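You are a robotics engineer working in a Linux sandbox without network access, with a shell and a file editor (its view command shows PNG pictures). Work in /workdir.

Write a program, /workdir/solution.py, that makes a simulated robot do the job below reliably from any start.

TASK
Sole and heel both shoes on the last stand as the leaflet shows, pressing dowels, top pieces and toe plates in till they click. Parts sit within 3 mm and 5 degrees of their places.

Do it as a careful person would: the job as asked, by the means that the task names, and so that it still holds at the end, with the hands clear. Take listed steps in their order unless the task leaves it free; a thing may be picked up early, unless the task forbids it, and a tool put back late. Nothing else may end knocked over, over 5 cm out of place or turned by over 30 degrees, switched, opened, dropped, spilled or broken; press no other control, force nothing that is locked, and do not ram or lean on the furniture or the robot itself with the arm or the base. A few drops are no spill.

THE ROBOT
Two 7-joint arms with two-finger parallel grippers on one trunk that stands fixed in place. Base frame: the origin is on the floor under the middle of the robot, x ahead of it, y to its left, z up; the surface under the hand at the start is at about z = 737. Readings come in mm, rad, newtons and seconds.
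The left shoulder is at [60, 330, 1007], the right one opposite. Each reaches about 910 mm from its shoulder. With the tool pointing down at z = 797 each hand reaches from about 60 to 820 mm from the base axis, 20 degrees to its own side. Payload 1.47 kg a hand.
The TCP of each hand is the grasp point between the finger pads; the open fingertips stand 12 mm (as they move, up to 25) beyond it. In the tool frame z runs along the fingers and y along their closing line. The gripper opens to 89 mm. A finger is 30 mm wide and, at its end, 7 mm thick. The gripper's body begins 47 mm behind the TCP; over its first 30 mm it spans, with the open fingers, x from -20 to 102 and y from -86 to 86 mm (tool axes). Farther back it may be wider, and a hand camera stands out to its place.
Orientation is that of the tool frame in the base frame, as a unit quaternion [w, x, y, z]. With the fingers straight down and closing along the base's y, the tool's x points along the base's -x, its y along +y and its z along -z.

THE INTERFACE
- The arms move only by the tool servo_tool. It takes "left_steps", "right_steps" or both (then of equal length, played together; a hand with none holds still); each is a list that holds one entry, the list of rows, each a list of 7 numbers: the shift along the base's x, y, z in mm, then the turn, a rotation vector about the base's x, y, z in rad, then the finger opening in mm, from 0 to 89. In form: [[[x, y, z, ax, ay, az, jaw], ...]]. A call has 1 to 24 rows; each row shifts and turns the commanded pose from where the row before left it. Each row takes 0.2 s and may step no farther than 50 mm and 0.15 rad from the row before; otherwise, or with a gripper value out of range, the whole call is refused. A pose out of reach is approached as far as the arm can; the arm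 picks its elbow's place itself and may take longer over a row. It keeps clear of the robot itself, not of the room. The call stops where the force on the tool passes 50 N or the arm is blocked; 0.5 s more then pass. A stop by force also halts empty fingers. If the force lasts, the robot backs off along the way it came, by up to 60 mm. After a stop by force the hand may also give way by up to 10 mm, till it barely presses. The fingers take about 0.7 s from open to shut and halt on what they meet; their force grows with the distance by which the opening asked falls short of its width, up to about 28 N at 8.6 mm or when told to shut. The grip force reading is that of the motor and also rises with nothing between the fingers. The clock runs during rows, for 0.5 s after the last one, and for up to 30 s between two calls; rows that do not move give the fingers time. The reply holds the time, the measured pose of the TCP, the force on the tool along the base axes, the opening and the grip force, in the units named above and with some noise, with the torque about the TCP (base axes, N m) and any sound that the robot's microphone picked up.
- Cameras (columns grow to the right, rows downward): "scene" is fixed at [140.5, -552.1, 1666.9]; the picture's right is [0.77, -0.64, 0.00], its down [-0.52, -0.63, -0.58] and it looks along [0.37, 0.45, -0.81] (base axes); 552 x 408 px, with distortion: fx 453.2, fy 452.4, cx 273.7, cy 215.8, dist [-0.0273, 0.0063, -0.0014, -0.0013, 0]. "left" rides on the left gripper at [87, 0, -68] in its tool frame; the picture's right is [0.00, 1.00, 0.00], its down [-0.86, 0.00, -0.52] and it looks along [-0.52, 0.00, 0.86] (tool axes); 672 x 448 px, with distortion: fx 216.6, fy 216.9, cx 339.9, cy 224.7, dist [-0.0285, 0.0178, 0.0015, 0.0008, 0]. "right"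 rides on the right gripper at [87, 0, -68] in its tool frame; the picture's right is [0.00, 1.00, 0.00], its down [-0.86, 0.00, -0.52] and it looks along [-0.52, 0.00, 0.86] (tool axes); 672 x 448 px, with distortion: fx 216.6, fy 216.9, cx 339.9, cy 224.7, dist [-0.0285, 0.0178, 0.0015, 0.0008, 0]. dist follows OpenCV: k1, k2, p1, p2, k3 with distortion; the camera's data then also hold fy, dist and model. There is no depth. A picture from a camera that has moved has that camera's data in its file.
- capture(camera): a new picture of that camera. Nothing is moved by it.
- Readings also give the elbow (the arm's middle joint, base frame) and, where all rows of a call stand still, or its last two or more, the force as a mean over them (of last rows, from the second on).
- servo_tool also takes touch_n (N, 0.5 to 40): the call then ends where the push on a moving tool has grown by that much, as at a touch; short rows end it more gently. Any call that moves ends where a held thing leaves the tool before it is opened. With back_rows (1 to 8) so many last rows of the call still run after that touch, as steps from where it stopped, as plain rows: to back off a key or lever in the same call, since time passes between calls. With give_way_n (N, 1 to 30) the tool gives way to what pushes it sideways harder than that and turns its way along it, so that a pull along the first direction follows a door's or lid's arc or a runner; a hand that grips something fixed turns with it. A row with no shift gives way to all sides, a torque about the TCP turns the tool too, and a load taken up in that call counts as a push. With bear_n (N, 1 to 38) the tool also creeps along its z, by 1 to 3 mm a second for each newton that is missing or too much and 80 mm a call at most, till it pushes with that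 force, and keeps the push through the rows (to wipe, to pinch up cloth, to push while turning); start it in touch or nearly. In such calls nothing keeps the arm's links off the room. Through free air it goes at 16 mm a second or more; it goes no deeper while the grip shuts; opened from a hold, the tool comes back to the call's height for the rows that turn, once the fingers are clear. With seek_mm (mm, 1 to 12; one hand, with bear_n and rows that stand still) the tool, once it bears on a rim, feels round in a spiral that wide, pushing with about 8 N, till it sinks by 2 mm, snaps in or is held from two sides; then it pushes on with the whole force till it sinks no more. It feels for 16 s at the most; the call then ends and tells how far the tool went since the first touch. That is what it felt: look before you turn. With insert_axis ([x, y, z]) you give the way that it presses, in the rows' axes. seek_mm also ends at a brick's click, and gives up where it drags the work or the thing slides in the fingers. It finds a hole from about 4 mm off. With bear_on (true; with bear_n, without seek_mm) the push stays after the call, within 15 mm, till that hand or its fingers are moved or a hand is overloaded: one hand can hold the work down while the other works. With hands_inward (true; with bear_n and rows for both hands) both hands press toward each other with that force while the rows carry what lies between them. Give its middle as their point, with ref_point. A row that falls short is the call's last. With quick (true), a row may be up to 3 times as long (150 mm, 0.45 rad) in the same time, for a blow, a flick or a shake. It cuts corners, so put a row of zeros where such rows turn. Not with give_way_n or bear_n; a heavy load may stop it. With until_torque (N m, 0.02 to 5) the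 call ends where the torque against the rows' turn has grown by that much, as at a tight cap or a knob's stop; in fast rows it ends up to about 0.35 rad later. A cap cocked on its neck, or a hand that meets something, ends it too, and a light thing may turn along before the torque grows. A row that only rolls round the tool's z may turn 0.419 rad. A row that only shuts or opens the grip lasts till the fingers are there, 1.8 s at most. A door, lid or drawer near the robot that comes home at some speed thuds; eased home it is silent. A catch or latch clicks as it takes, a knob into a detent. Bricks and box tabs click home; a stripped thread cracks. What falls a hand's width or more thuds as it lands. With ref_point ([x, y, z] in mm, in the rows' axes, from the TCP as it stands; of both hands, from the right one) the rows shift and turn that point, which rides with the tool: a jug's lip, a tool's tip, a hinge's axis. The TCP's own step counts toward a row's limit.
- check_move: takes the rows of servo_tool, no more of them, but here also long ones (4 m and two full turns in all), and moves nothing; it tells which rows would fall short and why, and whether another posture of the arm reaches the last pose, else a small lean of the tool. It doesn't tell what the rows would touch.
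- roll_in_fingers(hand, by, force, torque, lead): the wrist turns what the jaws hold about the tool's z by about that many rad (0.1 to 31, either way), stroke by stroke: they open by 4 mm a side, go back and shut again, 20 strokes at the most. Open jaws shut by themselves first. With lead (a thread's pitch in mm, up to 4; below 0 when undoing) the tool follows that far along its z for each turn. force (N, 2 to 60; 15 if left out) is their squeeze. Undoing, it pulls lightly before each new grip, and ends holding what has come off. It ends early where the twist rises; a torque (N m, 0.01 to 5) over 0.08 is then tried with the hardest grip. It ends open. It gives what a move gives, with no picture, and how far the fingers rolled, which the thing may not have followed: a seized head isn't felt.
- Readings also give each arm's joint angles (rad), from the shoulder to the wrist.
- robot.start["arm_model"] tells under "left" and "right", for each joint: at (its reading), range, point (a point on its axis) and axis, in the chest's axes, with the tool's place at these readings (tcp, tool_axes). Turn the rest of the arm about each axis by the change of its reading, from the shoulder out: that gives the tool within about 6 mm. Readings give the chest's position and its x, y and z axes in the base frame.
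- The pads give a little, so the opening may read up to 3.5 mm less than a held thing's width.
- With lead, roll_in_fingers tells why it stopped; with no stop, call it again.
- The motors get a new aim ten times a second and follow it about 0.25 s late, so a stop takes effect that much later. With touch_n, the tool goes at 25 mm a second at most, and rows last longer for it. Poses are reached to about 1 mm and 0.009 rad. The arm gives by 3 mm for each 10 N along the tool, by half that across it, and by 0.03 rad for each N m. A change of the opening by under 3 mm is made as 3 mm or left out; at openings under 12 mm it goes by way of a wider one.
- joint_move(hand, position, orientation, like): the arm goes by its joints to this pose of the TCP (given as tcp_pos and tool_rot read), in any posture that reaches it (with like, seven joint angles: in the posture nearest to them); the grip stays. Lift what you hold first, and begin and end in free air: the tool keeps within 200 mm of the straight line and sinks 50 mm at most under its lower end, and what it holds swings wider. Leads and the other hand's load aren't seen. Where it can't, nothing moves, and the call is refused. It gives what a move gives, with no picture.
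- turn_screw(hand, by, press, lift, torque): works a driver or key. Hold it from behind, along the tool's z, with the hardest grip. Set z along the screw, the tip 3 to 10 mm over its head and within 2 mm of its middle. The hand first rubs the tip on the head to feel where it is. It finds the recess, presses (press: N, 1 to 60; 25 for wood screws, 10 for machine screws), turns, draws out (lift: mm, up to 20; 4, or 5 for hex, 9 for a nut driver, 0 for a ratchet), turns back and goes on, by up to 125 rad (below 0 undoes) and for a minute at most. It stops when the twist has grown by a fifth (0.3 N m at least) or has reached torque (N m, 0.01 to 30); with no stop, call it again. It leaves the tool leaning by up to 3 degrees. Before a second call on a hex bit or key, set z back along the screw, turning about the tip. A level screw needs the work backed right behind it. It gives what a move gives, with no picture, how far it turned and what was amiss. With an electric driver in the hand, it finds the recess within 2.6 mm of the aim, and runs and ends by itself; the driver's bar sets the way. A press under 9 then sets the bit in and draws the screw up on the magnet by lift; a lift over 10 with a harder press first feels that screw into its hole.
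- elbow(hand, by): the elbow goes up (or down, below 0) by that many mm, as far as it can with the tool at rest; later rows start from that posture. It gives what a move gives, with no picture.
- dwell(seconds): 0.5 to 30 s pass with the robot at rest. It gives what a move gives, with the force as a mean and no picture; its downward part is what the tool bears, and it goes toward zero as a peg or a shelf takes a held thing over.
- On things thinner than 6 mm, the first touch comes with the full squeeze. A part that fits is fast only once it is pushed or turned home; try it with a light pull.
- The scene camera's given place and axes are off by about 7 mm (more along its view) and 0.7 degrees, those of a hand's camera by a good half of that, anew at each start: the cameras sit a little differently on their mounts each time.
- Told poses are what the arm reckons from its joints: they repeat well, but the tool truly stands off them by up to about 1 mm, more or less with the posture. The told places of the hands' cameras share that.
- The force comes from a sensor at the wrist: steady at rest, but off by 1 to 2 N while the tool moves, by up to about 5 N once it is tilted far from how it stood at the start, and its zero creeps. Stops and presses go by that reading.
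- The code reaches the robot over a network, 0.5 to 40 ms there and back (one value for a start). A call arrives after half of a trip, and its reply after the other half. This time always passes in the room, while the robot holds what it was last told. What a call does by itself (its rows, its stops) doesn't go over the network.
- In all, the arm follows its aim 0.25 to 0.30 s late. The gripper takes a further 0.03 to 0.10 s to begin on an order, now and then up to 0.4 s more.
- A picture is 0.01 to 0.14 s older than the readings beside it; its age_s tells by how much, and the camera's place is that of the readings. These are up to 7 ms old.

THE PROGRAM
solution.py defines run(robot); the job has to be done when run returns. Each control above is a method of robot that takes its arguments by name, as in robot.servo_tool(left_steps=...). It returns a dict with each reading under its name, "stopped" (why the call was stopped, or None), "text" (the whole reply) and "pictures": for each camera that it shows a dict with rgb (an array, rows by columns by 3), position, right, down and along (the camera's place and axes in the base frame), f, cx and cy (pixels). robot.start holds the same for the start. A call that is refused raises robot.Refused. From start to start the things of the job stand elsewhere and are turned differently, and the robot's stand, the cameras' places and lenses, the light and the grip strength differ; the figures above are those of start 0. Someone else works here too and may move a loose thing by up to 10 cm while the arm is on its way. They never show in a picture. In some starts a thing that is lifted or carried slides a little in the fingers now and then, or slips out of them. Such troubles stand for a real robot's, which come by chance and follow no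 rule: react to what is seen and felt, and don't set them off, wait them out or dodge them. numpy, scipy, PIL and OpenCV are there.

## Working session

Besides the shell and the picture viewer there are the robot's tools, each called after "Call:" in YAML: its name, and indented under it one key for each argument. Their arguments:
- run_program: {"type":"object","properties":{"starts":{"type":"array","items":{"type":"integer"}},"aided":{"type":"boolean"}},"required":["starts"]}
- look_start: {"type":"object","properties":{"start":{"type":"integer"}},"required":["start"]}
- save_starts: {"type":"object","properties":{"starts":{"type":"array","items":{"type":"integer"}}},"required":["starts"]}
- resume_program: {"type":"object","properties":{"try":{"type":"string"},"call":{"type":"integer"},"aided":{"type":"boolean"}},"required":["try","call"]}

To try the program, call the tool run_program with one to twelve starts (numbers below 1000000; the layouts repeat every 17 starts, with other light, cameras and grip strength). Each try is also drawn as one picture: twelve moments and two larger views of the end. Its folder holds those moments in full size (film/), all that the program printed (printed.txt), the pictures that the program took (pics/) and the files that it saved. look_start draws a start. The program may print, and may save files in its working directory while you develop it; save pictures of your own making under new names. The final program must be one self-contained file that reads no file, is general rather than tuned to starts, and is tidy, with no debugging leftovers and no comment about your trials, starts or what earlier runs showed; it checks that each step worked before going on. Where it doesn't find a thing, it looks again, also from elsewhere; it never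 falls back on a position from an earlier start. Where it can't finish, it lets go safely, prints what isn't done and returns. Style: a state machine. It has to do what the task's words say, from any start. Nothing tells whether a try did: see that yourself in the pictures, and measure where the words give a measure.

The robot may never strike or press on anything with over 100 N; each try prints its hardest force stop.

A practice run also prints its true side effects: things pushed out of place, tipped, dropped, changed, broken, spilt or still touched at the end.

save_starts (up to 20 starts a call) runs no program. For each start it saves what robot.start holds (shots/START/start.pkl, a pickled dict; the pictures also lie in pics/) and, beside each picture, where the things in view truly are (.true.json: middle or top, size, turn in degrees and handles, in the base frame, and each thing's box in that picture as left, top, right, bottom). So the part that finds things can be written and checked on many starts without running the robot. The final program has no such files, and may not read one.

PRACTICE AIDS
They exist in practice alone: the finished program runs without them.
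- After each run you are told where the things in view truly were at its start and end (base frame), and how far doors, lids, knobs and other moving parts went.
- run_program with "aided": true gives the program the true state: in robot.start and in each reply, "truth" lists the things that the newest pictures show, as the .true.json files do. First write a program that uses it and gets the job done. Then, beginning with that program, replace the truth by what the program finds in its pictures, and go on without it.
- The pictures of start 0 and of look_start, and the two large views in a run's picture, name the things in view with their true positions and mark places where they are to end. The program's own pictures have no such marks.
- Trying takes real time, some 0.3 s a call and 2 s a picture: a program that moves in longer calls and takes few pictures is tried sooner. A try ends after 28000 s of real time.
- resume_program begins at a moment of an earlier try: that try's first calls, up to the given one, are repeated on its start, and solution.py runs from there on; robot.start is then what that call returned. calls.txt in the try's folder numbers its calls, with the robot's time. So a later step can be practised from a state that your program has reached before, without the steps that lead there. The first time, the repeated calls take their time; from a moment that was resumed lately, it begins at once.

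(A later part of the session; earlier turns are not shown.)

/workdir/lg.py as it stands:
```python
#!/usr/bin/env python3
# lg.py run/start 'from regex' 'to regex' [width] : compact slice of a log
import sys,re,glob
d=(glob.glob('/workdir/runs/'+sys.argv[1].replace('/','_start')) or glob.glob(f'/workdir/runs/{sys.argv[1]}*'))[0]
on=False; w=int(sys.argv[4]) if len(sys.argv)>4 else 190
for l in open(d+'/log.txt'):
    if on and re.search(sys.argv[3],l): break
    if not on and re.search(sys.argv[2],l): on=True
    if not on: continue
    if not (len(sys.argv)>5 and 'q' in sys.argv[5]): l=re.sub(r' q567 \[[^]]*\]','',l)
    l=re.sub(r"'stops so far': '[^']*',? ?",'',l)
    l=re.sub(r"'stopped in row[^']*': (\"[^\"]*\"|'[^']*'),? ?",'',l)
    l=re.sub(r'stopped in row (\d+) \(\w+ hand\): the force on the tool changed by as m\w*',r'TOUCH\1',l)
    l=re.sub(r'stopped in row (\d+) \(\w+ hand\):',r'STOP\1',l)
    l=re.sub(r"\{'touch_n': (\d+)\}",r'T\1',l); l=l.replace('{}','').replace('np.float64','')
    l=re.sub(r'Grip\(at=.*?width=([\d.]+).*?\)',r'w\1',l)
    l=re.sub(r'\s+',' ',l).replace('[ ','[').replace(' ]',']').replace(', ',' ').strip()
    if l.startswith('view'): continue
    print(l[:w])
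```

```bash
cd /workdir && cat src/e_bench.py
```

```text
# ---------------------------------------------------------------- the bench, and planning on it

LEANS = (0, 8, -8, 16, -16, 24, -24, 32, -32, 40, -40, 48, -48, 56, -56)
LOOKOUTS = ((-45, 55, -55), (-45, -55, -55), (0, 55, -70), (0, -55, -70), (-60, 0, -90), (0, 0, -70))

# How the tool sits on a grip: at the part's underside or not, turned about its z, leaning about
# the closing line, and rolled so that one finger reaches deeper than the other.
Manner = namedtuple("Manner", "under turn lean roll", defaults=[0])
# An arm's grip on a part, with the tool's pose in the part's axes.
Take = namedtuple("Take", "arm grip manner tool")
# A way to move a part: a take, the opening with which to come and go, and the part's pose where
# it is picked and where it is put.
Hold = namedtuple("Hold", "cost part arm grip manner tool opening pick put")
# Where a part of some shape may lie, and from how far to look there.
Lead = namedtuple("Lead", "shape point distance")


class Part:
    def __init__(self, shape, pose):
        self.shape, self.pose = shape, pose

    @property
    def centre(self):
        return self.shape.centre(self.pose)


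def shoe_on(stand, side):
    return stand @ frame(y=-MIRROR[side] * SHOE_SPACING / 2)


class Bench:
    """Where things are, as far as they have been seen."""

    def __init__(self, stand):
        self.stand, self.leaflet, self.mats = stand, None, {}
        self.loose, self.fitted, self.leads = [], [], []

    @property
    def level(self):
        return self.stand[2, 3] - SHOE_HEIGHT

    def boxes(self):
        foot = self.stand @ frame(z=-SHOE_HEIGHT)
        boxes = [box(foot, *corners) for corners in ROOM_BLOCKS]
        for side in MIRROR:
            shoe = shoe_on(self.stand, side)
            boxes += sole_boxes(shoe, MIRROR[side], 32)
            boxes += [box(shoe, (x0, -y, -10), (x1, y, -depth)) for x0, x1, y, depth in SHOE_BLOCKS]
        for side, mat in self.mats.items():
            boxes += [box(mat, (x0, MIRROR[side] * y0, -20), (x1, MIRROR[side] * y1, z))
                      for x0, x1, y0, y1, z in MAT_BLOCKS]
        if self.leaflet is not None:
            boxes.append(box(self.leaflet, LEAFLET.low - 12 * UP, LEAFLET.high))
        return boxes + [b for part in self.fitted for b in part.shape.boxes(part.pose)]

    def fixtures(self):
        return Obstacles(self.boxes())

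    def obstacles(self, but=None):
        return Obstacles(self.boxes() + [b for part in self.loose if part is not but
                                         for b in part.shape.boxes(part.pose)])

    def landmarks(self):
        """All the things whose outlines are known."""
        return (self.loose + self.fitted + [Part(SHOES[side], shoe_on(self.stand, side)) for side in MIRROR]
                + [Part(MAT, mat @ frame(z=MAT.thick)) for mat in self.mats.values()]
                + [Part(FOOT, self.stand @ frame(z=FOOT.thick - SHOE_HEIGHT))])

    def neighbours(self, part):
        """The loose sheets that lie close by a part, the nearest first."""
        gaps = {other: Obstacles(other.shape.boxes(other.pose)).distance(apply(part.pose, part.shape.cloud)).min()
                for other in self.loose if other is not part and isinstance(other.shape, Sheet)}
        return sorted((other for other in gaps if gaps[other] < 35), key=gaps.get)

    def free_spots(self, part, blocked):
        """The nearest poses on the open bench in which a part may be laid, out of another one's way."""

        def free(pose):
            points = apply(pose, shape.cloud)
            return (norm(points - blocked.centre).min() > blocked.shape.radius + 40
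                    and apply(inverse(self.stand), points)[:, 0].min() > -50
                    and obstacles.distance(points + 30 * UP).min() > 29.5)

        shape, obstacles = part.shape, self.obstacles()
        spots = apply(self.stand, grid(range(0, 400, 30), range(-540, 541, 30), (-SHOE_HEIGHT,)))
        poses = (shape.lying(frame(*spot), yaw_of(part.pose) + yaw, 0)
                 for spot in sorted(spots, key=lambda spot: norm(spot - part.centre)) for yaw in (0, -90, 90))
        return list(itertools.islice(filter(free, poses), 40))

    def by_colour(self, shape, views, near, radius):
        """Sightings of the things of a shape that stand out by their colour round a point."""
        if isinstance(shape, Solid):
            fixtures = self.fixtures()
            for spot in solid_spots(shape, views):
                for guess in solid_guesses(shape, views, spot) if norm((spot - near)[:2]) < radius else []:
                    seen = fit_resting(shape, views, guess, 3)
                    if (fixtures.distance(apply(seen.pose, shape.core)).min() > -3
                            and apply(seen.pose, shape.cloud)[:, 2].min() > self.level - 5):
                        yield seen._replace(quality=seen.quality + 0.4 * (cover(shape, views, seen.pose) - 0.5))
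            return
        plane = frame(*near[:2], near[2] + shape.thick / 2)
        for view in views:
            for guess in sheet_guesses(shape, view, plane, radius, np.arange(0, 360, 10), 3):
                guess = fit(shape, [view], guess, [15, 15, 12, 4, 4, 15], shape.radius / 8 + 2)
                if guess.quality > 0.35:
                    yield fit_resting(shape, views, fit(shape, views, guess.pose, [15] * 6, 5).pose, 3)

    def by_traces(self, shape, views, near, radius):
        """Sightings of a strayed part, which may lie anyhow and on anything; doubtful ones become leads."""
        obstacles = self.obstacles()
        traces = [Traces(shape, view, self.landmarks(), obstacles) for view in views]
        traced = [fit_resting(shape, views, guess, 3) for guess in traced_guesses(shape, traces, near, radius)]
        for seen in sorted([*self.by_colour(shape, views, near, radius), *traced], key=lambda s: s.quality):
            contours = [shape.contour(view, seen.pose) for view in views]
            support = [trace.support(apply(seen.pose, points), normal)
                       for trace, (points, normal, _) in zip(traces, contours)]
            quality = 0.35 * seen.quality + 0.65 * np.array(support) + 0.03 * ((tilt_of(seen.pose) + 1) % 90 < 2)
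            gap, point = obstacles.distance(apply(seen.pose, shape.cloud)).min(), shape.centre(seen.pose)
            rests = gap < 22 and obstacles.distance(apply(seen.pose, shape.core)).min() > -8
            expected = norm(point - near) < 8 or norm(point - near) < 22 and point[2] > self.stand[2, 3]
            plain = seen.seen > 0.55 and seen.quality > (0.8 if expected else 0.92) and shape not in SOLES.values()
            if rests and (plain or quality.mean() > (0.6 if expected else 0.72)):
                yield seen._replace(quality=quality.mean())
            elif quality.max() > (0.6 if rests else 0.68):
                self.leads.insert(0, Lead(shape, point, 160))

    def locate(self, shape, views, near, radius, strayed):
        """The things of a shape that a pair of views shows round a point, the surest first."""
        if strayed and shape is not TOE_PLATE:
            sightings = self.by_traces(shape, views, near, radius)
        else:
            sightings = (s for s in self.by_colour(shape, views, near, radius) if s.quality > 0.78 and s.seen > 0.4)
        found = []
        for sighting in sorted(sightings, key=lambda s: -s.quality):
            part = Part(shape, sighting.pose)
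            part.q = sighting.quality, sighting.seen  # DEBUG
            if all(norm(part.centre - other.centre) > 20 for other in found):
                found.append(part)
        return found

    def note_parts(self, shapes, views, near, radius, strayed=False):
        """Add the parts that the views show, and leads to small ones that they only hint at."""

        def distinct(part, other):
            small = isinstance(part.shape, Solid) and isinstance(other.shape, Solid)
            return norm(part.centre - other.centre) > (4 if strayed and part.shape is not other.shape else
                                                       20 if small else 5 if other in self.fitted else 14)

        for view in views if strayed and self.leaflet is not None else []:
            view.hide([apply(self.leaflet, LEAFLET.cloud)])
        for shape in sorted(shapes, key=lambda s: -s.radius):
            for view in views:
                view.obstacles = self.obstacles() if strayed or isinstance(shape, Solid) else self.fixtures()
            for part in self.locate(shape, views, near, radius, strayed):
                if all(distinct(part, other) for other in self.loose + self.fitted):
                    self.loose.append(part)
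            if shape is TOE_PLATE:
                self.leads += [Lead(shape, point, 180) for view in views
                               for point in patches(shape, view) if norm(point - near) < radius]

    def note_mat(self, side):
        """Find a mat from the parts on their rests; its empty rests are leads."""

        def places(mat):
            return [Lead(shape, shape.centre(mat @ pose), 200) for shape, pose in mat_places(side)]

        def gap(place):
            return min([9] + [norm(part.centre - place.point) for part in self.loose if part.shape is place.shape])

        mats = [part.pose @ inverse(pose) for part in self.loose
                for shape, pose in mat_places(side) if shape is part.shape]
        mats = [frame(*mat[:2, 3], self.level, yaw_of(mat)) for mat in mats]
        mat = min(mats, key=lambda m: sum(map(gap, places(m))), default=None)
        empty = [place for place in places(mat) if gap(place) == 9] if mats else []
        if mats and len(empty) < 6:
            self.mats[side] = mat
            self.leads += empty

    def follow_mats(self, views):
        """Where a mat has been nudged, its parts have gone with it."""
        for view in views:
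            view.obstacles = None
        for side, mat in self.mats.items():
            top = mat @ frame(z=MAT.thick)
            still, seen = (fit(MAT, views, top, [far, far, 0.3, 0.1, 0.1, far / 4], far) for far in (1, 25))
            if seen.seen > 0.25 and seen.quality > max(0.5, still.quality + 0.2) and MAT.apart(seen.pose, top) > 5:
                for part in self.loose:
                    if abs(apply(inverse(mat), part.centre) / (155, 155, 60)).max() < 1:
                        part.pose = seen.pose @ inverse(top) @ part.pose
                self.mats[side] = frame(*seen.pose[:2, 3], self.level, yaw_of(seen.pose))
                print("mat moved", (seen.pose - top)[:3, 3], round(still.quality, 2), round(seen.quality, 2))  # DEBUG

    def note_leaflet(self, views):
        seen = fit(LEAFLET, views, leaflet_guess(views, self.level), [20, 20, 2, 2, 2, 6], 20)
        if seen.quality > 0.7 and seen.seen > 0.25:
            self.leaflet = seen.pose


def clearance(arm, tool, opening, obstacles, load=None):
    """The least gap between the obstacles and the hand with its load (points in the tool's axes)."""
    middles, radii = arm.balls(tool, opening)
    gap = (obstacles.distance(middles) - radii).min()
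    return gap if load is None else min(gap, obstacles.distance(apply(tool, load)).min())


def route(arm, goal, obstacles, load):
    """The lowest way to the goal that clears the obstacles, and whether it is a tight one."""

    def gaps(poses):
        """The positions along a path, and the room that the hand has at each."""
        path = [blend(a, b, share) for a, b in zip(poses, poses[1:])
                for share in np.linspace(0, 1, int(norm(b[:3, 3] - a[:3, 3]) / 15) + 2)[1:]]
        room = [min(clearance(arm, pose, opening, obstacles, load), arm.leeway(pose)) for pose in path]
        return np.array(path)[:, :3, 3], np.array(room)

    def margin(poses, wanted=14):
        """How much room is to spare along a path; less is wanted near its ends."""
        positions, room = gaps(poses)
        near_ends = np.min(end_room.clip(max=6) - 2 + 0.08 * norm(positions[:, None] - ends), 1)
        return np.min(room - near_ends.clip(max=wanted))

    def way_out(pose):
        """The pose, or the nearest one beside or behind it, from which the hand can rise."""
        ways = [-pose[:3, 2]] + [apply(frame(yaw=yaw), (1, 0, 0.05)) for yaw in range(0, 360, 45)]
        choices = []
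        for shift in [0] + [far * way for far in (25, 55, 90, 140) for way in ways]:
            beside = arm.within_reach(shifted(pose, shift)) if choices else pose
            choices.append((margin([pose, beside, raised(beside, pose[2, 3] + 200)], 5), beside))
            if choices[-1][0] >= 0:
                break
        return max(choices, key=lambda choice: choice[0])[1]

    def raised(pose, z):
        return arm.within_reach(shifted(pose, max(z - pose[2, 3], 0) * UP))

    start, opening = arm.tool, arm.jaw if load is None else arm.opening
    first, last = start, goal
    ends, end_room = (values[[0, -1]] for values in gaps([start, start, goal]))
    best = arm.sweep(start, goal)
    spare = margin([start] + best)
    if spare < 0:
        first, last = way_out(start), way_out(goal)
        for z in max(start[2, 3], goal[2, 3]) + np.arange(0, 230, 25):
            over = raised(first, z)
            path = [first, over] + arm.sweep(over, raised(last, z)) + [last, goal]
            room = margin([start] + path)
            if room > min(spare + 1.5, 0):
                best, spare = path, room
            if spare >= 0 or z > arm.shoulder[2] + 60:
                break
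    return best, first is not start or last is not goal or gaps([start] + best)[1].min() < 4


def way_to_lift(arm, part, bench):
    """The poses by which to lift a gripped part: straight up, unless something hangs over it."""

    def room(poses):
        drawn, lifted = poses
        path = [blend(drawn, lifted, share) for share in (0.15, 0.3, 0.45, 0.6, 0.8, 1)]
        caught = above and Obstacles(above).distance(np.concatenate([apply(pose, load) for pose in path])).min() < 0
        hand = [clearance(arm, pose, arm.opening, obstacles) for pose in poses]
        return min(2, hand[1], hand[0] + 4 if drawn is not tool else 2) - 4 * bool(caught)

    tool, obstacles = arm.tool, bench.obstacles(part)
    load = apply(inverse(tool) @ part.pose, part.shape.cloud)
    above = [b for other in bench.loose if other.centre[2] > part.centre[2] + 4 for b in other.shape.boxes(other.pose)]
    way = unit(np.cross(UP, tool[:3, 1]))
    starts = [tool] + [shifted(tool, far * way + UP) for far in (12, -12, 24, -24, 36, -36, 50, -50)]
    lifts = [(0, 30), (15, 18), (30, 6)]
    return max(([drawn, arm.within_reach(shifted(drawn @ frame(z=-back), up * UP))]
                for drawn in starts for back, up in lifts + [(0, 8)] * (drawn is tool)), key=room)


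def open_side(point, obstacles):
    """The direction, as near the vertical as may be, from which what is round a point is in sight."""
    points = point + grid((-25, 0, 25), (-25, 0, 25), (14,))
    directions = [apply(frame(yaw=yaw, pitch=lean), UP) for lean in (0, 20, 35, 50) for yaw in range(0, 360, 45)]
    return min(directions, key=lambda direction: np.sum(obstacles.free_share(point + 180 * direction, points) < 1))


def viewpoint(arm, point, eye, obstacles):
    """The easiest pose of the tool in which its camera looks at a point from about eye."""
    choices = []
    for yaw, off, lift in itertools.product(range(0, 360, 30), (10, 25, 40), (0, 50, 100)):
        tool = frame(yaw=yaw) @ DOWN
        sight = apply(tool @ frame(pitch=-off), UP)
        tool = turned(tool, swing(sight, point - eye - lift * UP), np.zeros(3))
        wanted = shifted(tool, eye + lift * UP - apply(tool, CAMERA))
        tool = arm.within_reach(wanted)
        cost = (arm.strain(tool) + 0.5 * (2 * abs(off - 25) + lift + norm(tool[:3, 3] - wanted[:3, 3]))
                + 0.3 * (180 - tilt_of(tool)) + 0.05 * abs(arm.twist(tool) - arm.twist(arm.tool)))
        choices.append((cost, tool))
    for cost, tool in sorted(choices, key=lambda c: c[0]):
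        if cost < np.inf and clearance(arm, tool, WIDE_OPEN, obstacles) > 20:
            return tool
    return None


def lookout(hold, obstacles):
    """A free pose of the tool beside a hold, from which the part is in sight, if there is one."""
    arm, points = hold.arm, apply(hold.pick, hold.part.shape.inner)
    for room, shift in itertools.product((10, 4), LOOKOUTS):
        tool = arm.within_reach(hold.pick @ hold.tool @ frame(*shift))
        if (arm.strain(tool) < np.inf and clearance(arm, tool, hold.opening, obstacles) > room
                and np.mean(obstacles.free_share(apply(tool, CAMERA), points) > 0.9) > 0.7):
            return tool
    return None


@functools.lru_cache(maxsize=None)
def tool_on(shape, grip, manner):
    """The tool's pose in a part's axes for a grip."""
    rotation = frame(pitch=manner.lean) @ DOWN
    pad = apply(rotation, grid(np.arange(-15, 15.1), (0,), tip_reach(grip.width) - np.arange(0, 38, 0.5)))
    depth = pad[:, 2].min() + grip.bite - pad[:, 2]
    middle = pad[(depth > 0) & (depth < shape.thick), 0].mean()
    face = frame(*grip.at, pitch=grip.pitch) @ (shape.overturn if manner.under else frame())
    sunk = abs(np.sin(np.radians(manner.roll))) * grip.width / 2
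    return (face @ frame(z=-sunk, yaw=grip.yaw - 90 + manner.turn, roll=manner.roll)
            @ shifted(rotation, [-middle, 0, -grip.bite - pad[:, 2].min()]))


def takes_by(grips, arms, part, rolls=(0,)):
    """All the ways in which the tools can sit on these grips of a part."""
    under = all(tilt_of(part.pose @ twin) > 110 for twin in part.shape.twins)
    manners = [Manner(under, *angles) for angles in itertools.product((0, 180), LEANS, rolls)]
    return [Take(arm, grip, manner, tool_on(part.shape, grip, manner))
            for arm, grip, manner in itertools.product(arms, grips, manners)]


def makeshift_takes(arms, part, obstacles):
    """Takes of a part that lies in a tight place: good enough to move it, but not to fit it."""
    points = apply(part.pose, part.shape.cloud)

    def pinch(yaw, lean, roll, aside, bite):
        """The tool's pose, and the line between the two points of contact in its axes."""
        attitude = frame(yaw=yaw, roll=roll) @ frame(pitch=lean) @ DOWN
        local = points @ attitude[:3, :3]
        a, b = (np.average(local, 0, np.exp(5 * (y - y.max()))) for y in (-local[:, 1], local[:, 1]))
        depth = max(a[2], b[2]) + bite - tip_reach(min(b[1] - a[1], WIDE_OPEN))
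        return attitude @ frame((a[0] + b[0]) / 2 + aside, (a[1] + b[1]) / 2, depth), b - a

    def trouble(x, arm):
        tool, line = pinch(*x)
        posture, skew = arm.posture(tool), angle_between(line, np.array([0, 1, 0]))
        gap = min(clearance(arm, shifted(tool, 2.5 * UP), min(line[1] + more, WIDE_OPEN), obstacles)
                  for more in (0, 13))
        excess = (3 - gap, 3 * (posture.stretch - FULL_STRETCH + 0.5), 22 - posture.bend, line[1] - 72,
                  abs(posture.twist) - 150, 15 - posture.berth, 0.5 * (skew - 25), abs(x[3]) + abs(line[0]) / 2 - 13.5)
        return 10 * np.maximum(excess, 0).sum() + 0.5 * skew + abs(x - [0, 0, 0, 0, 4]) @ [0, 0.3, 0.5, 0.7, 3]

    bounds = np.array([(-270, 270), (-60, 60), (-15, 15), (-13, 13), (2.5, 8)])
    tries = grid(range(-180, 180, 10), range(-45, 46, 15), (0,), (-12, 0, 12), (3,)).reshape(12, -1, 5)
    for arm in arms:
        key = functools.partial(trouble, arm=arm)
        for x in sorted((min(sector, key=key) for sector in tries), key=key)[:6]:
            simplex = np.r_[[x], x - np.diag(np.where(x > bounds.mean(1), 1, -1) * [5, 7, 3, 4, 1])]
            best = minimize(trouble, x, (arm,), "Nelder-Mead", bounds=bounds,
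                            options={"maxfev": 350, "initial_simplex": simplex})
            tool, line = pinch(*best.x)
            if best.fun < 100:
                grip = Grip(None, round(best.x[0] % 360 / 45), 0, line[1], 6.0, best.fun)
                yield Take(arm, grip, Manner(False, 0, 0), inverse(part.pose) @ tool)


def ways_to_hold(takes, part, obstacles, puts):
    """The ways to bring a part, by one of the takes, to one of the poses puts."""

    def easiest(poses, opening):
        choices = [(np.inf, None)]
        for pose in (pose @ twin for pose in poses for twin in (shape.twins if grip.width else [frame()])):
            tilt = 180 - tilt_of(pose @ tool)
            strain = arm.strain(pose @ tool) if tilt < 66 else np.inf
            if strain == np.inf:
                continue
            gap = min(clearance(arm, shifted(pose @ tool, 2.5 * UP), jaw, obstacles) for jaw in (opening, grip.width))
            if gap > -1.5:
                room = clearance(arm, pose @ tool @ frame(z=-14), opening, obstacles)
                slant = angle_between(apply(pose @ tool, CAMERA) - shape.centre(pose), UP)
                choices.append((strain + 0.3 * tilt + max(0, 10 - 10 * gap, 25 - 120 * gap) + 4 * max(0, 8 - room)
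                                + 0.6 * max(0, slant - 55), pose))
        return min(choices, key=lambda choice: choice[0])

    shape = part.shape
    for arm, grip, manner, tool in takes:
        for spare, risk in ((8 if shape in SOLES.values() else 13, 0), (6, 30)):
            opening = grip.width + spare
            pick_cost, pick = easiest([part.pose], opening)
            if pick is not None:
                break
        put_cost, put = easiest([] if pick is None else puts, opening)
        if put is not None:
            cost = (grip.cost + risk + 0.6 * abs(manner.lean) + 3 * abs(manner.roll) + pick_cost + put_cost
                    + 0.1 * abs(part.centre[1] - put[1, 3])
                    + 0.08 * (abs(part.centre[1] - arm.shoulder[1]) + abs(put[1, 3] - arm.shoulder[1])))
            yield Hold(cost, part, arm, grip, manner, tool, opening, pick, put)


def cost_to_fit(arms, part, obstacles, entry):
    holds = ways_to_hold(takes_by(part.shape.grips, arms, part), part, obstacles, [entry])
    return min((hold.cost for hold in holds), default=np.inf)


def stopovers(arms, part, obstacles, entry, spots):
    """The poses in which to set a part down on one of the spots, so that it is then easier to fit."""
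    shape = part.shape
    rest, *others = {TOE_PLATE: (49, 62, 75), DOWEL: (90,)}.get(
        shape, (0, 70, -70) if tilt_of(part.pose) > 90 else (0,))
    choices = []
    for spot in spots:
        costs = [cost_to_fit(arms, Part(shape, shape.lying(spot, yaw, rest)), obstacles, entry)
                 for yaw in range(-15, 330, 30)]
        choices += zip(np.maximum(costs, np.roll(costs, -1)), itertools.repeat(spot), range(0, 360, 30))
    limit = min(min(cost for cost, _, _ in choices) + 45, cost_to_fit(arms, part, obstacles, entry) - 20)
    return [shifted(shape.lying(spot, yaw, pitch), 8 * (shape is TOE_PLATE) * UP)
            for cost, spot, yaw in choices if cost < limit for pitch in (rest, *others)]


def pushes(arms, part, way):
    """The takes by which shut fingers stand behind a part, to push it along a level way."""

    def foremost(points, way):
        return np.average(points, 0, np.exp(points @ way - np.max(points @ way)))

    points = apply(part.pose, part.shape.cloud)
    off_line = abs((points - part.centre) @ np.cross(UP, way))
    rear = foremost(points[off_line < off_line.min() + 16], -way)
    floor = points[norm((points - rear)[:, :2]) < 25, 2].min() - 1.5
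    leans = [(0, 0), *itertools.product((20, 40, 60), range(0, 360, 45))]
    for (lean, toward), spin in itertools.product(leans, range(0, 360, 45)):
        attitude = frame(yaw=np.degrees(np.arctan2(way[1], way[0])) + toward, pitch=lean) @ DOWN @ frame(yaw=spin)
        finger = apply(attitude, grid((-15, 15), (-7, 7), tip_reach(0) - np.arange(0, 40, 2)))
        lowest = finger[:, 2].min()
        front = foremost(finger[finger[:, 2] < lowest + min(np.ptp(points[:, 2]), 12) + 2], way)
        tool = shifted(attitude, np.r_[(rear - 2.5 * way - front)[:2], floor - lowest])
        grip = Grip(None, tuple(way.round(1)), lean, 0.0, 8.0, 10 * bool(spin % 90))
        yield from (Take(arm, grip, Manner(False, 0, 0), inverse(part.pose) @ tool) for arm in arms)


def ways_to_slide(arms, part, bench, entry):
    """The ways to push a part out of a tight place, to where it is easy to take."""

    def gap(pose):
        return obstacles.distance(apply(pose, shape.cloud) + 3 * UP).min()

    def free(pose):
        return gap(pose) > min(gap(part.pose), 0) - 1.5 and apply(inverse(bench.stand), shape.centre(pose))[0] > -50

    def easy(pose):
        return cost_to_fit(arms, Part(shape, pose), obstacles, entry if shape in SOLES.values() else pose) < 130

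    shape, obstacles = part.shape, bench.obstacles(part)
    for yaw in np.arange(0, 360, 45) + yaw_of(part.pose if isinstance(shape, Sheet) else bench.stand):
        way = frame(yaw=yaw)[:3, 0]
        path = list(itertools.takewhile(free, (shifted(part.pose, far * way) for far in range(10, 141, 10))))
        for goal in itertools.islice(filter(easy, path[3::2]), 1):
            for hold in ways_to_hold(pushes(arms, part, way), part, obstacles, [goal]):
                tools = (shifted(blend(part.pose, goal, share) @ hold.tool, 2.5 * UP) for share in (0.25, 0.5, 0.75))
                if all(clearance(hold.arm, tool, 0, obstacles) > -0.5 for tool in tools):
                    yield hold._replace(cost=hold.cost + 0.4 * shape.apart(part.pose, goal))
```

```bash
cd /workdir && ./lg.py 051/56 '== find \[7\]' 'NOTHING' 170 2>/dev/null | grep -v 'fit mat' | grep -v '^== \(find\|plan\|recover\|start_af\)' | head -130
```

```text
== approach [7] dowel left call 218 real 456
plan left cost 71 w8.0 (False 0 0 0) pick [655.13 429.31 799.36] yaw 0.0 tilt 180.0 put [485.55 40.92 907.52] yaw -0.2 tilt 180.0
#219 t433 l 24 [152.04 335.1 -48.89] j21 -> [610.2 375.5 879.7] F [0.8 0.1 -0.2] o 20.8 g 0.0 E4/16/491
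#220 t434 l 3 [0. 0. -24.45] j21 -> [610.6 376.0 855.1] F [0.4 0.0 -0.1] o 20.8 g 0.1 E5/17/488
fit dowel v[40] q0.84 s0.66 [654.87 428.88 770.4] yaw -0.0 tilt 0.4 d [-0.26 -0.43 0.12] [0.25 -0.31 -0.]
#222 t436 l 7 [43.95 52.61 -25.62] j21 -> [654.1 428.3 829.1] F [0.4 0.0 0.0] o 20.8 g 0.2 E7/22/529
fit dowel v[40 41] q0.86 s0.63 [654.78 429. 768.79] yaw 0.0 tilt 1.9 d [-0.09 0.12 -1.61] [-1.15 -1.34 -0.01]
fit dowel v[40 41] q0.86 s0.64 [654.44 429.15 768.95] yaw -0.0 tilt 0.0 d [-0.34 0.15 0.16] [-0.01 -0.01 0.]
== grasp [7] dowel left call 223 real 464
#224 t438 l 8 [0.16 0.72 -31.23] j21 T5 -> [653.9 428.8 798.0] F [0.3 0.2 -0.3] o 20.8 g 0.2 E7/23/526
#225 t439 l 3 [0.32 0.21 0.02] j21 T5 -> [654.9 428.9 798.1] F [0.3 0.0 -0.3] o 20.8 g 0.1 E7/22/528
#226 t440 l 3 [-0.28 0.15 -0.04] j21 T5 -> [654.2 429.6 798.1] F [0.5 -0.2 -0.3] o 20.8 g 0.0 E7/21/529
#227 t442 l 5 [0. 0. 0.] j0 -> [654.1 429.6 798.0] F [0.4 0.0 -0.2] o 8.1 g 27.9 E7/21/528
#228 t444 l 5 [-0.34 0.45 29.97] j0 -> [653.4 429.8 827.5] F [0.6 0.2 -0.2] o 8.1 g 27.7 E6/21/531
== carry [7] dowel left call 228 real 470
#229 t449 l 23 [-168.09 -388.77 103.1] j0 -> [486.7 40.2 931.4] F [0.5 0.1 0.0] o 8.1 g 27.7 E-1/4/472
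== align [7] dowel left call 229 real 475
fit shoes v[42] q0.90 s0.59 [456.07 41. 866.46] yaw -0.3 tilt 0.0 d [0.52 -0.22 0.97] [0.03 0.02 -0.11]
== insert [7] dowel left call 230 real 476
#231 t451 l 5 [-0.3 0.4 -12.98] j0 T6 -> [486.4 40.7 917.9] F [0.4 0.1 0.0] o 8.1 g 27.9 E-1/3/467
#232 t452 l 3 [-0.33 0.14 0.12] j0 T6 -> [486.6 40.6 918.4] F [0.4 0.2 -0.1] o 8.1 g 28.0 E-1/3/467
#233 t453 l 3 [-0.45 0.2 -0.18] j0 T6 -> [486.3 40.8 918.5] F [0.6 0.2 -0.1] o 8.1 g 27.8 E-1/3/467
#234 t454 l 3 [-0.27 0.08 -0.24] j0 T6 -> [485.5 41.1 917.9] F [0.3 0.1 0.1] o 8.1 g 28.3 E-1/3/466
#235 t457 l 8 [0. 0. -7.5] j0 T4 -> [485.5 41.5 911.5] F [-0.5 0.7 1.3] o 8.1 g 27.8 E-1/4/464
#236 t458 l 7 [-1.65 1.12 -11.] j0 T8 -> [485.4 41.4 909.7] F [0.4 0.2 1.0] o 8.1 g 27.6 E-1/3/462 TOUCH6
>>> short dowel 7.1
== release [7] dowel left call 236 real 484
#237 t460 l 5 [0. 0. 0.] j21 -> [485.2 41.7 909.3] F [0.6 0.3 0.0] o 20.8 g 0.1 E-1/3/462
#238 t462 l 5 [0. 0. 32.] j21 -> [485.0 42.0 941.7] F [0.4 -0.1 -0.2] o 20.8 g 0.1 E-1/3/473
== press [7] dowel left call 238 real 486
#239 t463 l 5 [1.09 -1.19 -9.79] j0 -> [486.3 40.4 931.8] F [0.2 0.1 -0.2] o 0.0 g 22.5 E-1/3/473
#240 t466 l 10 [-0.17 0.33 -19.91] j0 T4 -> [486.3 40.3 911.4] F [0.5 0.3 0.0] o 0.0 g 22.4 E-1/3/464
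>>> before -6.5
#241 t467 l 3 [0. 0. 14.] j0 -> [486.2 40.5 926.0] F [0.7 0.2 -0.2] o 0.0 g 22.6 E-1/4/468
>>> Setback: the dowel does not go home
== search [7] dowel left call 241 real 489
#242 t469 l 5 [-40.31 13.61 31.16] j89 -> [445.2 54.3 956.9] F [0.7 0.9 -0.8] o 88.9 g 0.0 E1/5/357
#244 t471 l 7 [-11.2 -0.04 -7.22] j89 -> [434.8 54.0 949.4] F [0.9 0.9 -0.6] o 88.9 g 0.0 E2/11/332
locate top piece v[43 44] 6.0s
locate dowel v[43 44] 5.8s [501.48 48.02 871.03] yaw -95.2 tilt 90.0
#246 t501 l 15 [-48.6 289.42 58.13] j89 -> [386.0 343.8 1008.4] F [0.6 0.3 -0.5] o 88.9 g 0.0 E-15/72/323
#247 t502 l elbow {'hand': 'left' 'by': 16.63952250524494} -> [386.1 343.7 1008.2] F [0.6 0.7 -0.2] o 88.9 g 0.0 E-14/67/323
#248 t503 l elbow {'hand': 'left' 'by': 15.802622492954015} -> [386.1 343.6 1008.2] F [0.7 0.5 -0.3] o 88.9 g 0.0 E-12/56/323
#249 t504 l elbow {'hand': 'left' 'by': 14.602878870570066} -> [386.1 343.7 1008.3] F [0.6 0.4 -0.2] o 88.9 g 0.1 E-12/56/323
#250 t506 l 6 [-16.2 96.48 19.38] j89 -> [369.9 440.1 1028.3] F [0.3 0.1 -0.3] o 88.9 g 0.2 E-16/75/368
#251 t507 l elbow {'hand': 'left' 'by': 17.4543293697659} -> [370.1 439.7 1028.1] F [0.4 0.4 -0.2] o 88.9 g 0.0 E-13/58/368
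#252 t508 l elbow {'hand': 'left' 'by': 14.676075218418191} -> [370.1 439.7 1028.2] F [0.5 0.3 -0.2] o 88.9 g 0.1 E-13/58/368
#253 t508 l elbow {'hand': 'left' 'by': 14.67476813444273} -> [370.1 439.7 1028.2] F [0.6 0.3 -0.3] o 88.9 g 0.0 E-13/58/368
== approach [7] dowel left call 253 real 558
plan right cost 152 w8.0 (False 180 32 0) pick [486.74 53.05 895.67] yaw -179.9 tilt 147.0 put [497.93 19.29 893.57] yaw 119.8 tilt 122.0
>>> HOLD r 152 8 (0 180 32 0)
#254 t514 r 24 [104.15 445.42 -56.34] j21 -> [474.9 6.5 972.4] F [-0.3 -0.1 0.0] o 20.8 g 0.1 E-1/3/450
#255 t516 r 7 [26.04 111.35 -14.09] j21 -> [500.0 118.3 958.2] F [0.2 0.0 -0.1] o 20.8 g 0.0 E-5/18/534
fit dowel v[45] q0.60 s1.00 [504.34 47.25 869.89] yaw 77.4 tilt 89.5 d [2.87 -0.77 -1.14] [0.05 0.49 -4.17]
>>> Setback: the dowel is not where it was
== search [7] dowel left call 256 real 562
#257 t522 r 24 [-104. -446.72 54.96] j21 -> [397.1 -328.0 1014.0] F [-0.1 0.2 0.0] o 20.8 g 0.2 E-7/32/340
#258 t524 r 7 [-26. -111.68 13.74] j21 -> [371.4 -440.1 1028.2] F [0.0 0.2 0.0] o 20.8 g 0.1 E-10/47/371
#259 t528 l 21 [96.21 -354.26 -77.1] j89 -> [466.2 85.7 949.7] F [0.2 0.5 -1.0] o 88.9 g 0.1 E-1/4/336
#261 t531 l 8 [2.57 -8.4 6.31] j89 -> [468.6 77.3 956.3] F [0.4 1.0 -0.7] o 88.9 g 0.0 E0/1/354
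locate top piece v[46 47] 2.7s
locate dowel v[46 47] 2.4s [501.18 47.9 871.5] yaw -98.3 tilt 92.1
== approach [7] dowel left call 262 real 604
plan left cost 134 w8.0 (False 180 32 0) pick [515.16 44.83 896.89] yaw -2.7 tilt 149.9 put [485.65 65.83 893.57] yaw -90.2 tilt 122.0
>>> HOLD l 134 8 (0 180 32 0)
#263 t561 l 15 [29.71 -91.09 6.58] j21 -> [498.5 -14.3 962.1] F [0.3 -0.9 0.0] o 20.3 g 0.0 E-1/1/638
fit dowel v[48] q0.83 s1.00 [497.91 48.09 871.14] yaw -124.9 tilt 87.7 d [-3.27 0.18 -0.37] [-0.02 -0.24 -0.04]
#265 t563 l 7 [24.14 56.95 -46.18] j21 -> [522.2 42.6 916.8] F [0.0 -0.8 -0.1] o 20.3 g 0.2 E1/1/616
fit dowel v[48 49] q0.78 s1.00 [497.44 48.4 869.] yaw -137.8 tilt 86.3 d [-0.47 0.31 -2.13] [-0.1 -1.38 -0.75]
== grasp [7] dowel left call 266 real 621
#267 t565 l 7 [-11.73 2.57 -21.66] j21 T5 -> [510.9 44.9 897.0] F [0.2 -0.6 0.5] o 20.3 g 0.1 E0/1/596 TOUCH7
#268 t567 l 5 [0. 0. 0.] j0 -> [510.8 44.8 897.0] F [0.4 -0.9 0.0] o 7.5 g 28.1 E0/1/596
#269 t569 l 5 [-0.1 -0.1 30.] j0 -> [510.7 45.0 927.2] F [0.0 -0.9 -0.1] o 7.5 g 27.7 E1/1/604
== carry [7] dowel left call 269 real 625
#270 t574 l 23 [-25.04 23.04 -10.21] j0 -> [486.8 66.8 916.2] F [-0.6 -0.9 -1.9] o 7.5 g 27.6 E-2/8/384
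== align [7] dowel left call 270 real 630
fit shoes v[50] q0.89 s0.86 [455.59 41.13 867.22] yaw -0.4 tilt 0.6 d [0.07 -0.13 1.01] [-0.38 0.43 -0.15]
== insert [7] dowel left call 271 real 631
#272 t575 l 4 [-0.42 0.91 -11.66] j0 T6 -> [486.0 68.1 904.4] F [-0.6 -1.1 -1.9] o 7.5 g 27.9 E-2/10/384
#273 t578 l 8 [0. 0. -7.5] j0 T4 -> [486.0 67.9 896.5] F [-0.7 -1.0 -1.9] o 7.5 g 28.3 E-3/12/385
>>> short dowel 7.1
== release [7] dowel left call 273 real 634
#274 t579 l 5 [0. 0. 0.] j21 -> [486.0 67.9 896.5] F [-0.7 -1.1 -1.9] o 21.3 g 0.0 E-3/12/384
#275 t581 l 4 [0. 0. 24.3] j21 -> [486.1 67.5 921.2] F [-0.7 -1.1 -2.0] o 21.3 g 0.0 E-2/8/386
== press [7] dowel left call 275 real 638
#276 t583 l 3 [0. 0. 11.26] j21 -> [485.8 67.8 933.2] F [-0.8 -1.1 -2.1] o 21.3 g 0.1 E-1/6/386
#277 t588 l 23 [0.17 -26.52 3.26] j0 -> [486.0 41.1 935.0] F [0.3 0.3 0.0] o 0.0 g 20.6 E-3/13/473
#278 t590 l 5 [0. 0. -4.] j0 -> [486.2 41.1 930.7] F [0.3 0.6 -0.2] o 0.0 g 21.4 E-3/13/471
#279 t592 l 10 [-0.18 0.14 -18.59] j0 T4 -> [486.1 41.5 911.6] F [0.3 0.3 -0.4] o 0.0 g 20.6 E-4/15/465
>>> before -6.9
#280 t593 l 3 [0. 0. 14.] j0 -> [486.5 41.2 926.0] F [0.5 0.3 -0.5] o 0.0 g 21.0 E-3/14/470
>>> Setback: the dowel does not go home
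== search [7] dowel left call 280 real 645
#281 t595 l 5 [-40.67 12.66 31.17] j89 -> [444.8 54.3 956.7] F [0.8 1.0 -0.6] o 88.9 g 0.1 E4/17/356
#283 t597 l 7 [-10.87 -0.28 -7.02] j89 -> [434.6 53.7 949.4] F [0.9 1.5 -0.9] o 88.9 g 0.0 E5/26/332
locate top piece v[51 52] 2.1s
locate dowel v[51 52] 2.3s [480.75 -45.15 759.54] yaw 140.2 tilt 90.0
>>> Setback: there is no way to take the dowel
== search [7] dowel left call 284 real 718
#285 t630 l 11 [-40.54 -101.42 -34.4] j89 -> [393.6 -46.7 916.1] F [0.4 0.7 -0.7] o 88.9 g 0.0 E-0/1/381
#287 t632 l 7 [84.45 -13.42 -2.12] j89 -> [478.1 -59.8 912.6] F [0.9 0.9 0.0] o 88.9 g 0.2 E-14/44/539
locate top piece v[53 54] 2.2s
locate dowel v[53 54] 3.5s [480.43 -44.54 759.04] yaw 141.6 tilt 90.0
>>> Setback: there is no way to take the dowel
== search [7] dowel left call 288 real 805
#289 t664 l 7 [-31.03 37.37 -6.17] j89 -> [447.6 -22.1 907.1] F [0.6 0.9 -0.6] o 88.9 g 0.1 E-3/14/420
#291 t667 l 12 [-97.08 -26.73 -31.25] j89 -> [349.7 -50.1 876.2] F [1.1 1.3 -0.9] o 88.9 g 0.1 E0/1/333
locate top piece v[55 56] 2.5s
locate dowel v[55 56] 3.3s [479.97 -44.76 759.07] yaw 149.4 tilt 90.0
>>> Setback: there is no way to take the dowel
== search [7] dowel left call 292 real 896
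#293 t702 l 24 [7.9 20.61 -23.07] j89 -> [357.0 -27.6 852.1] F [1.0 1.6 -0.9] o 88.9 g 0.1 E-1/6/320
#294 t708 l 24 [7.9 20.61 -23.07] j89 -> [364.0 -6.1 828.1] F [1.1 1.9 -1.0] o 88.9 g 0.1 E-3/15/310
#295 t711 l 13 [3.95 10.3 -11.54] j89 -> [368.3 5.0 816.3] F [1.1 1.7 -0.9] o 88.9 g 0.1 E-4/20/305
#297 t716 l 24 [1.06 42.88 2.12] j89 -> [367.2 48.1 818.1] F [1.4 1.9 -0.7] o 88.9 g 0.1 E-2/11/282
#298 t720 l 19 [0.79 32.16 1.59] j89 -> [367.5 81.0 820.2] F [1.6 1.9 -0.7] o 88.9 g 0.0 E-0/3/265
locate top piece v[57 58] 2.4s
locate dowel v[57 58] 2.2s [479.94 -44.71 757.99] yaw -67.3 tilt 90.1
>>> Setback: there is no way to take the dowel
== search [7] dowel left call 299 real 994
#300 t756 l 24 [-8.1 -24.66 71.82] j89 -> [360.7 56.4 891.9] F [1.3 1.6 -0.4] o 88.9 g 0.0 E4/21/288
#301 t757 l 5 [-1.35 -4.11 11.97] j89 -> [359.2 52.0 904.3] F [1.0 1.6 -0.5] o 88.9 g 0.1 E4/18/296
#303 t760 l 11 [11.76 -40.21 7.44] j89 -> [371.3 12.5 911.0] F [0.9 1.5 -0.2] o 88.9 g 0.0 E2/12/345
locate top piece v[59 60] 2.7s
locate dowel v[59 60] 4.5s [479.75 -45.23 759.48] yaw -24.8 tilt 90.0
>>> Setback: there is no way to take the dowel
== search [7] dowel left call 304 real 1097
#305 t796 l 24 [45.21 35.36 -10.26] j89 -> [416.6 48.4 901.6] F [0.6 1.0 -0.3] o 88.9 g 0.1 E3/14/328
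#306 t800 l 19 [33.91 26.52 -7.7] j89 -> [451.7 75.3 894.2] F [0.7 1.0 -0.5] o 88.9 g 0.1 E2/12/326
#308 t806 l 24 [41.03 61.42 0.] j89 -> [492.3 136.3 894.5] F [-0.5 -0.4 -1.8] o 88.9 g 0.1 E1/5/367
```

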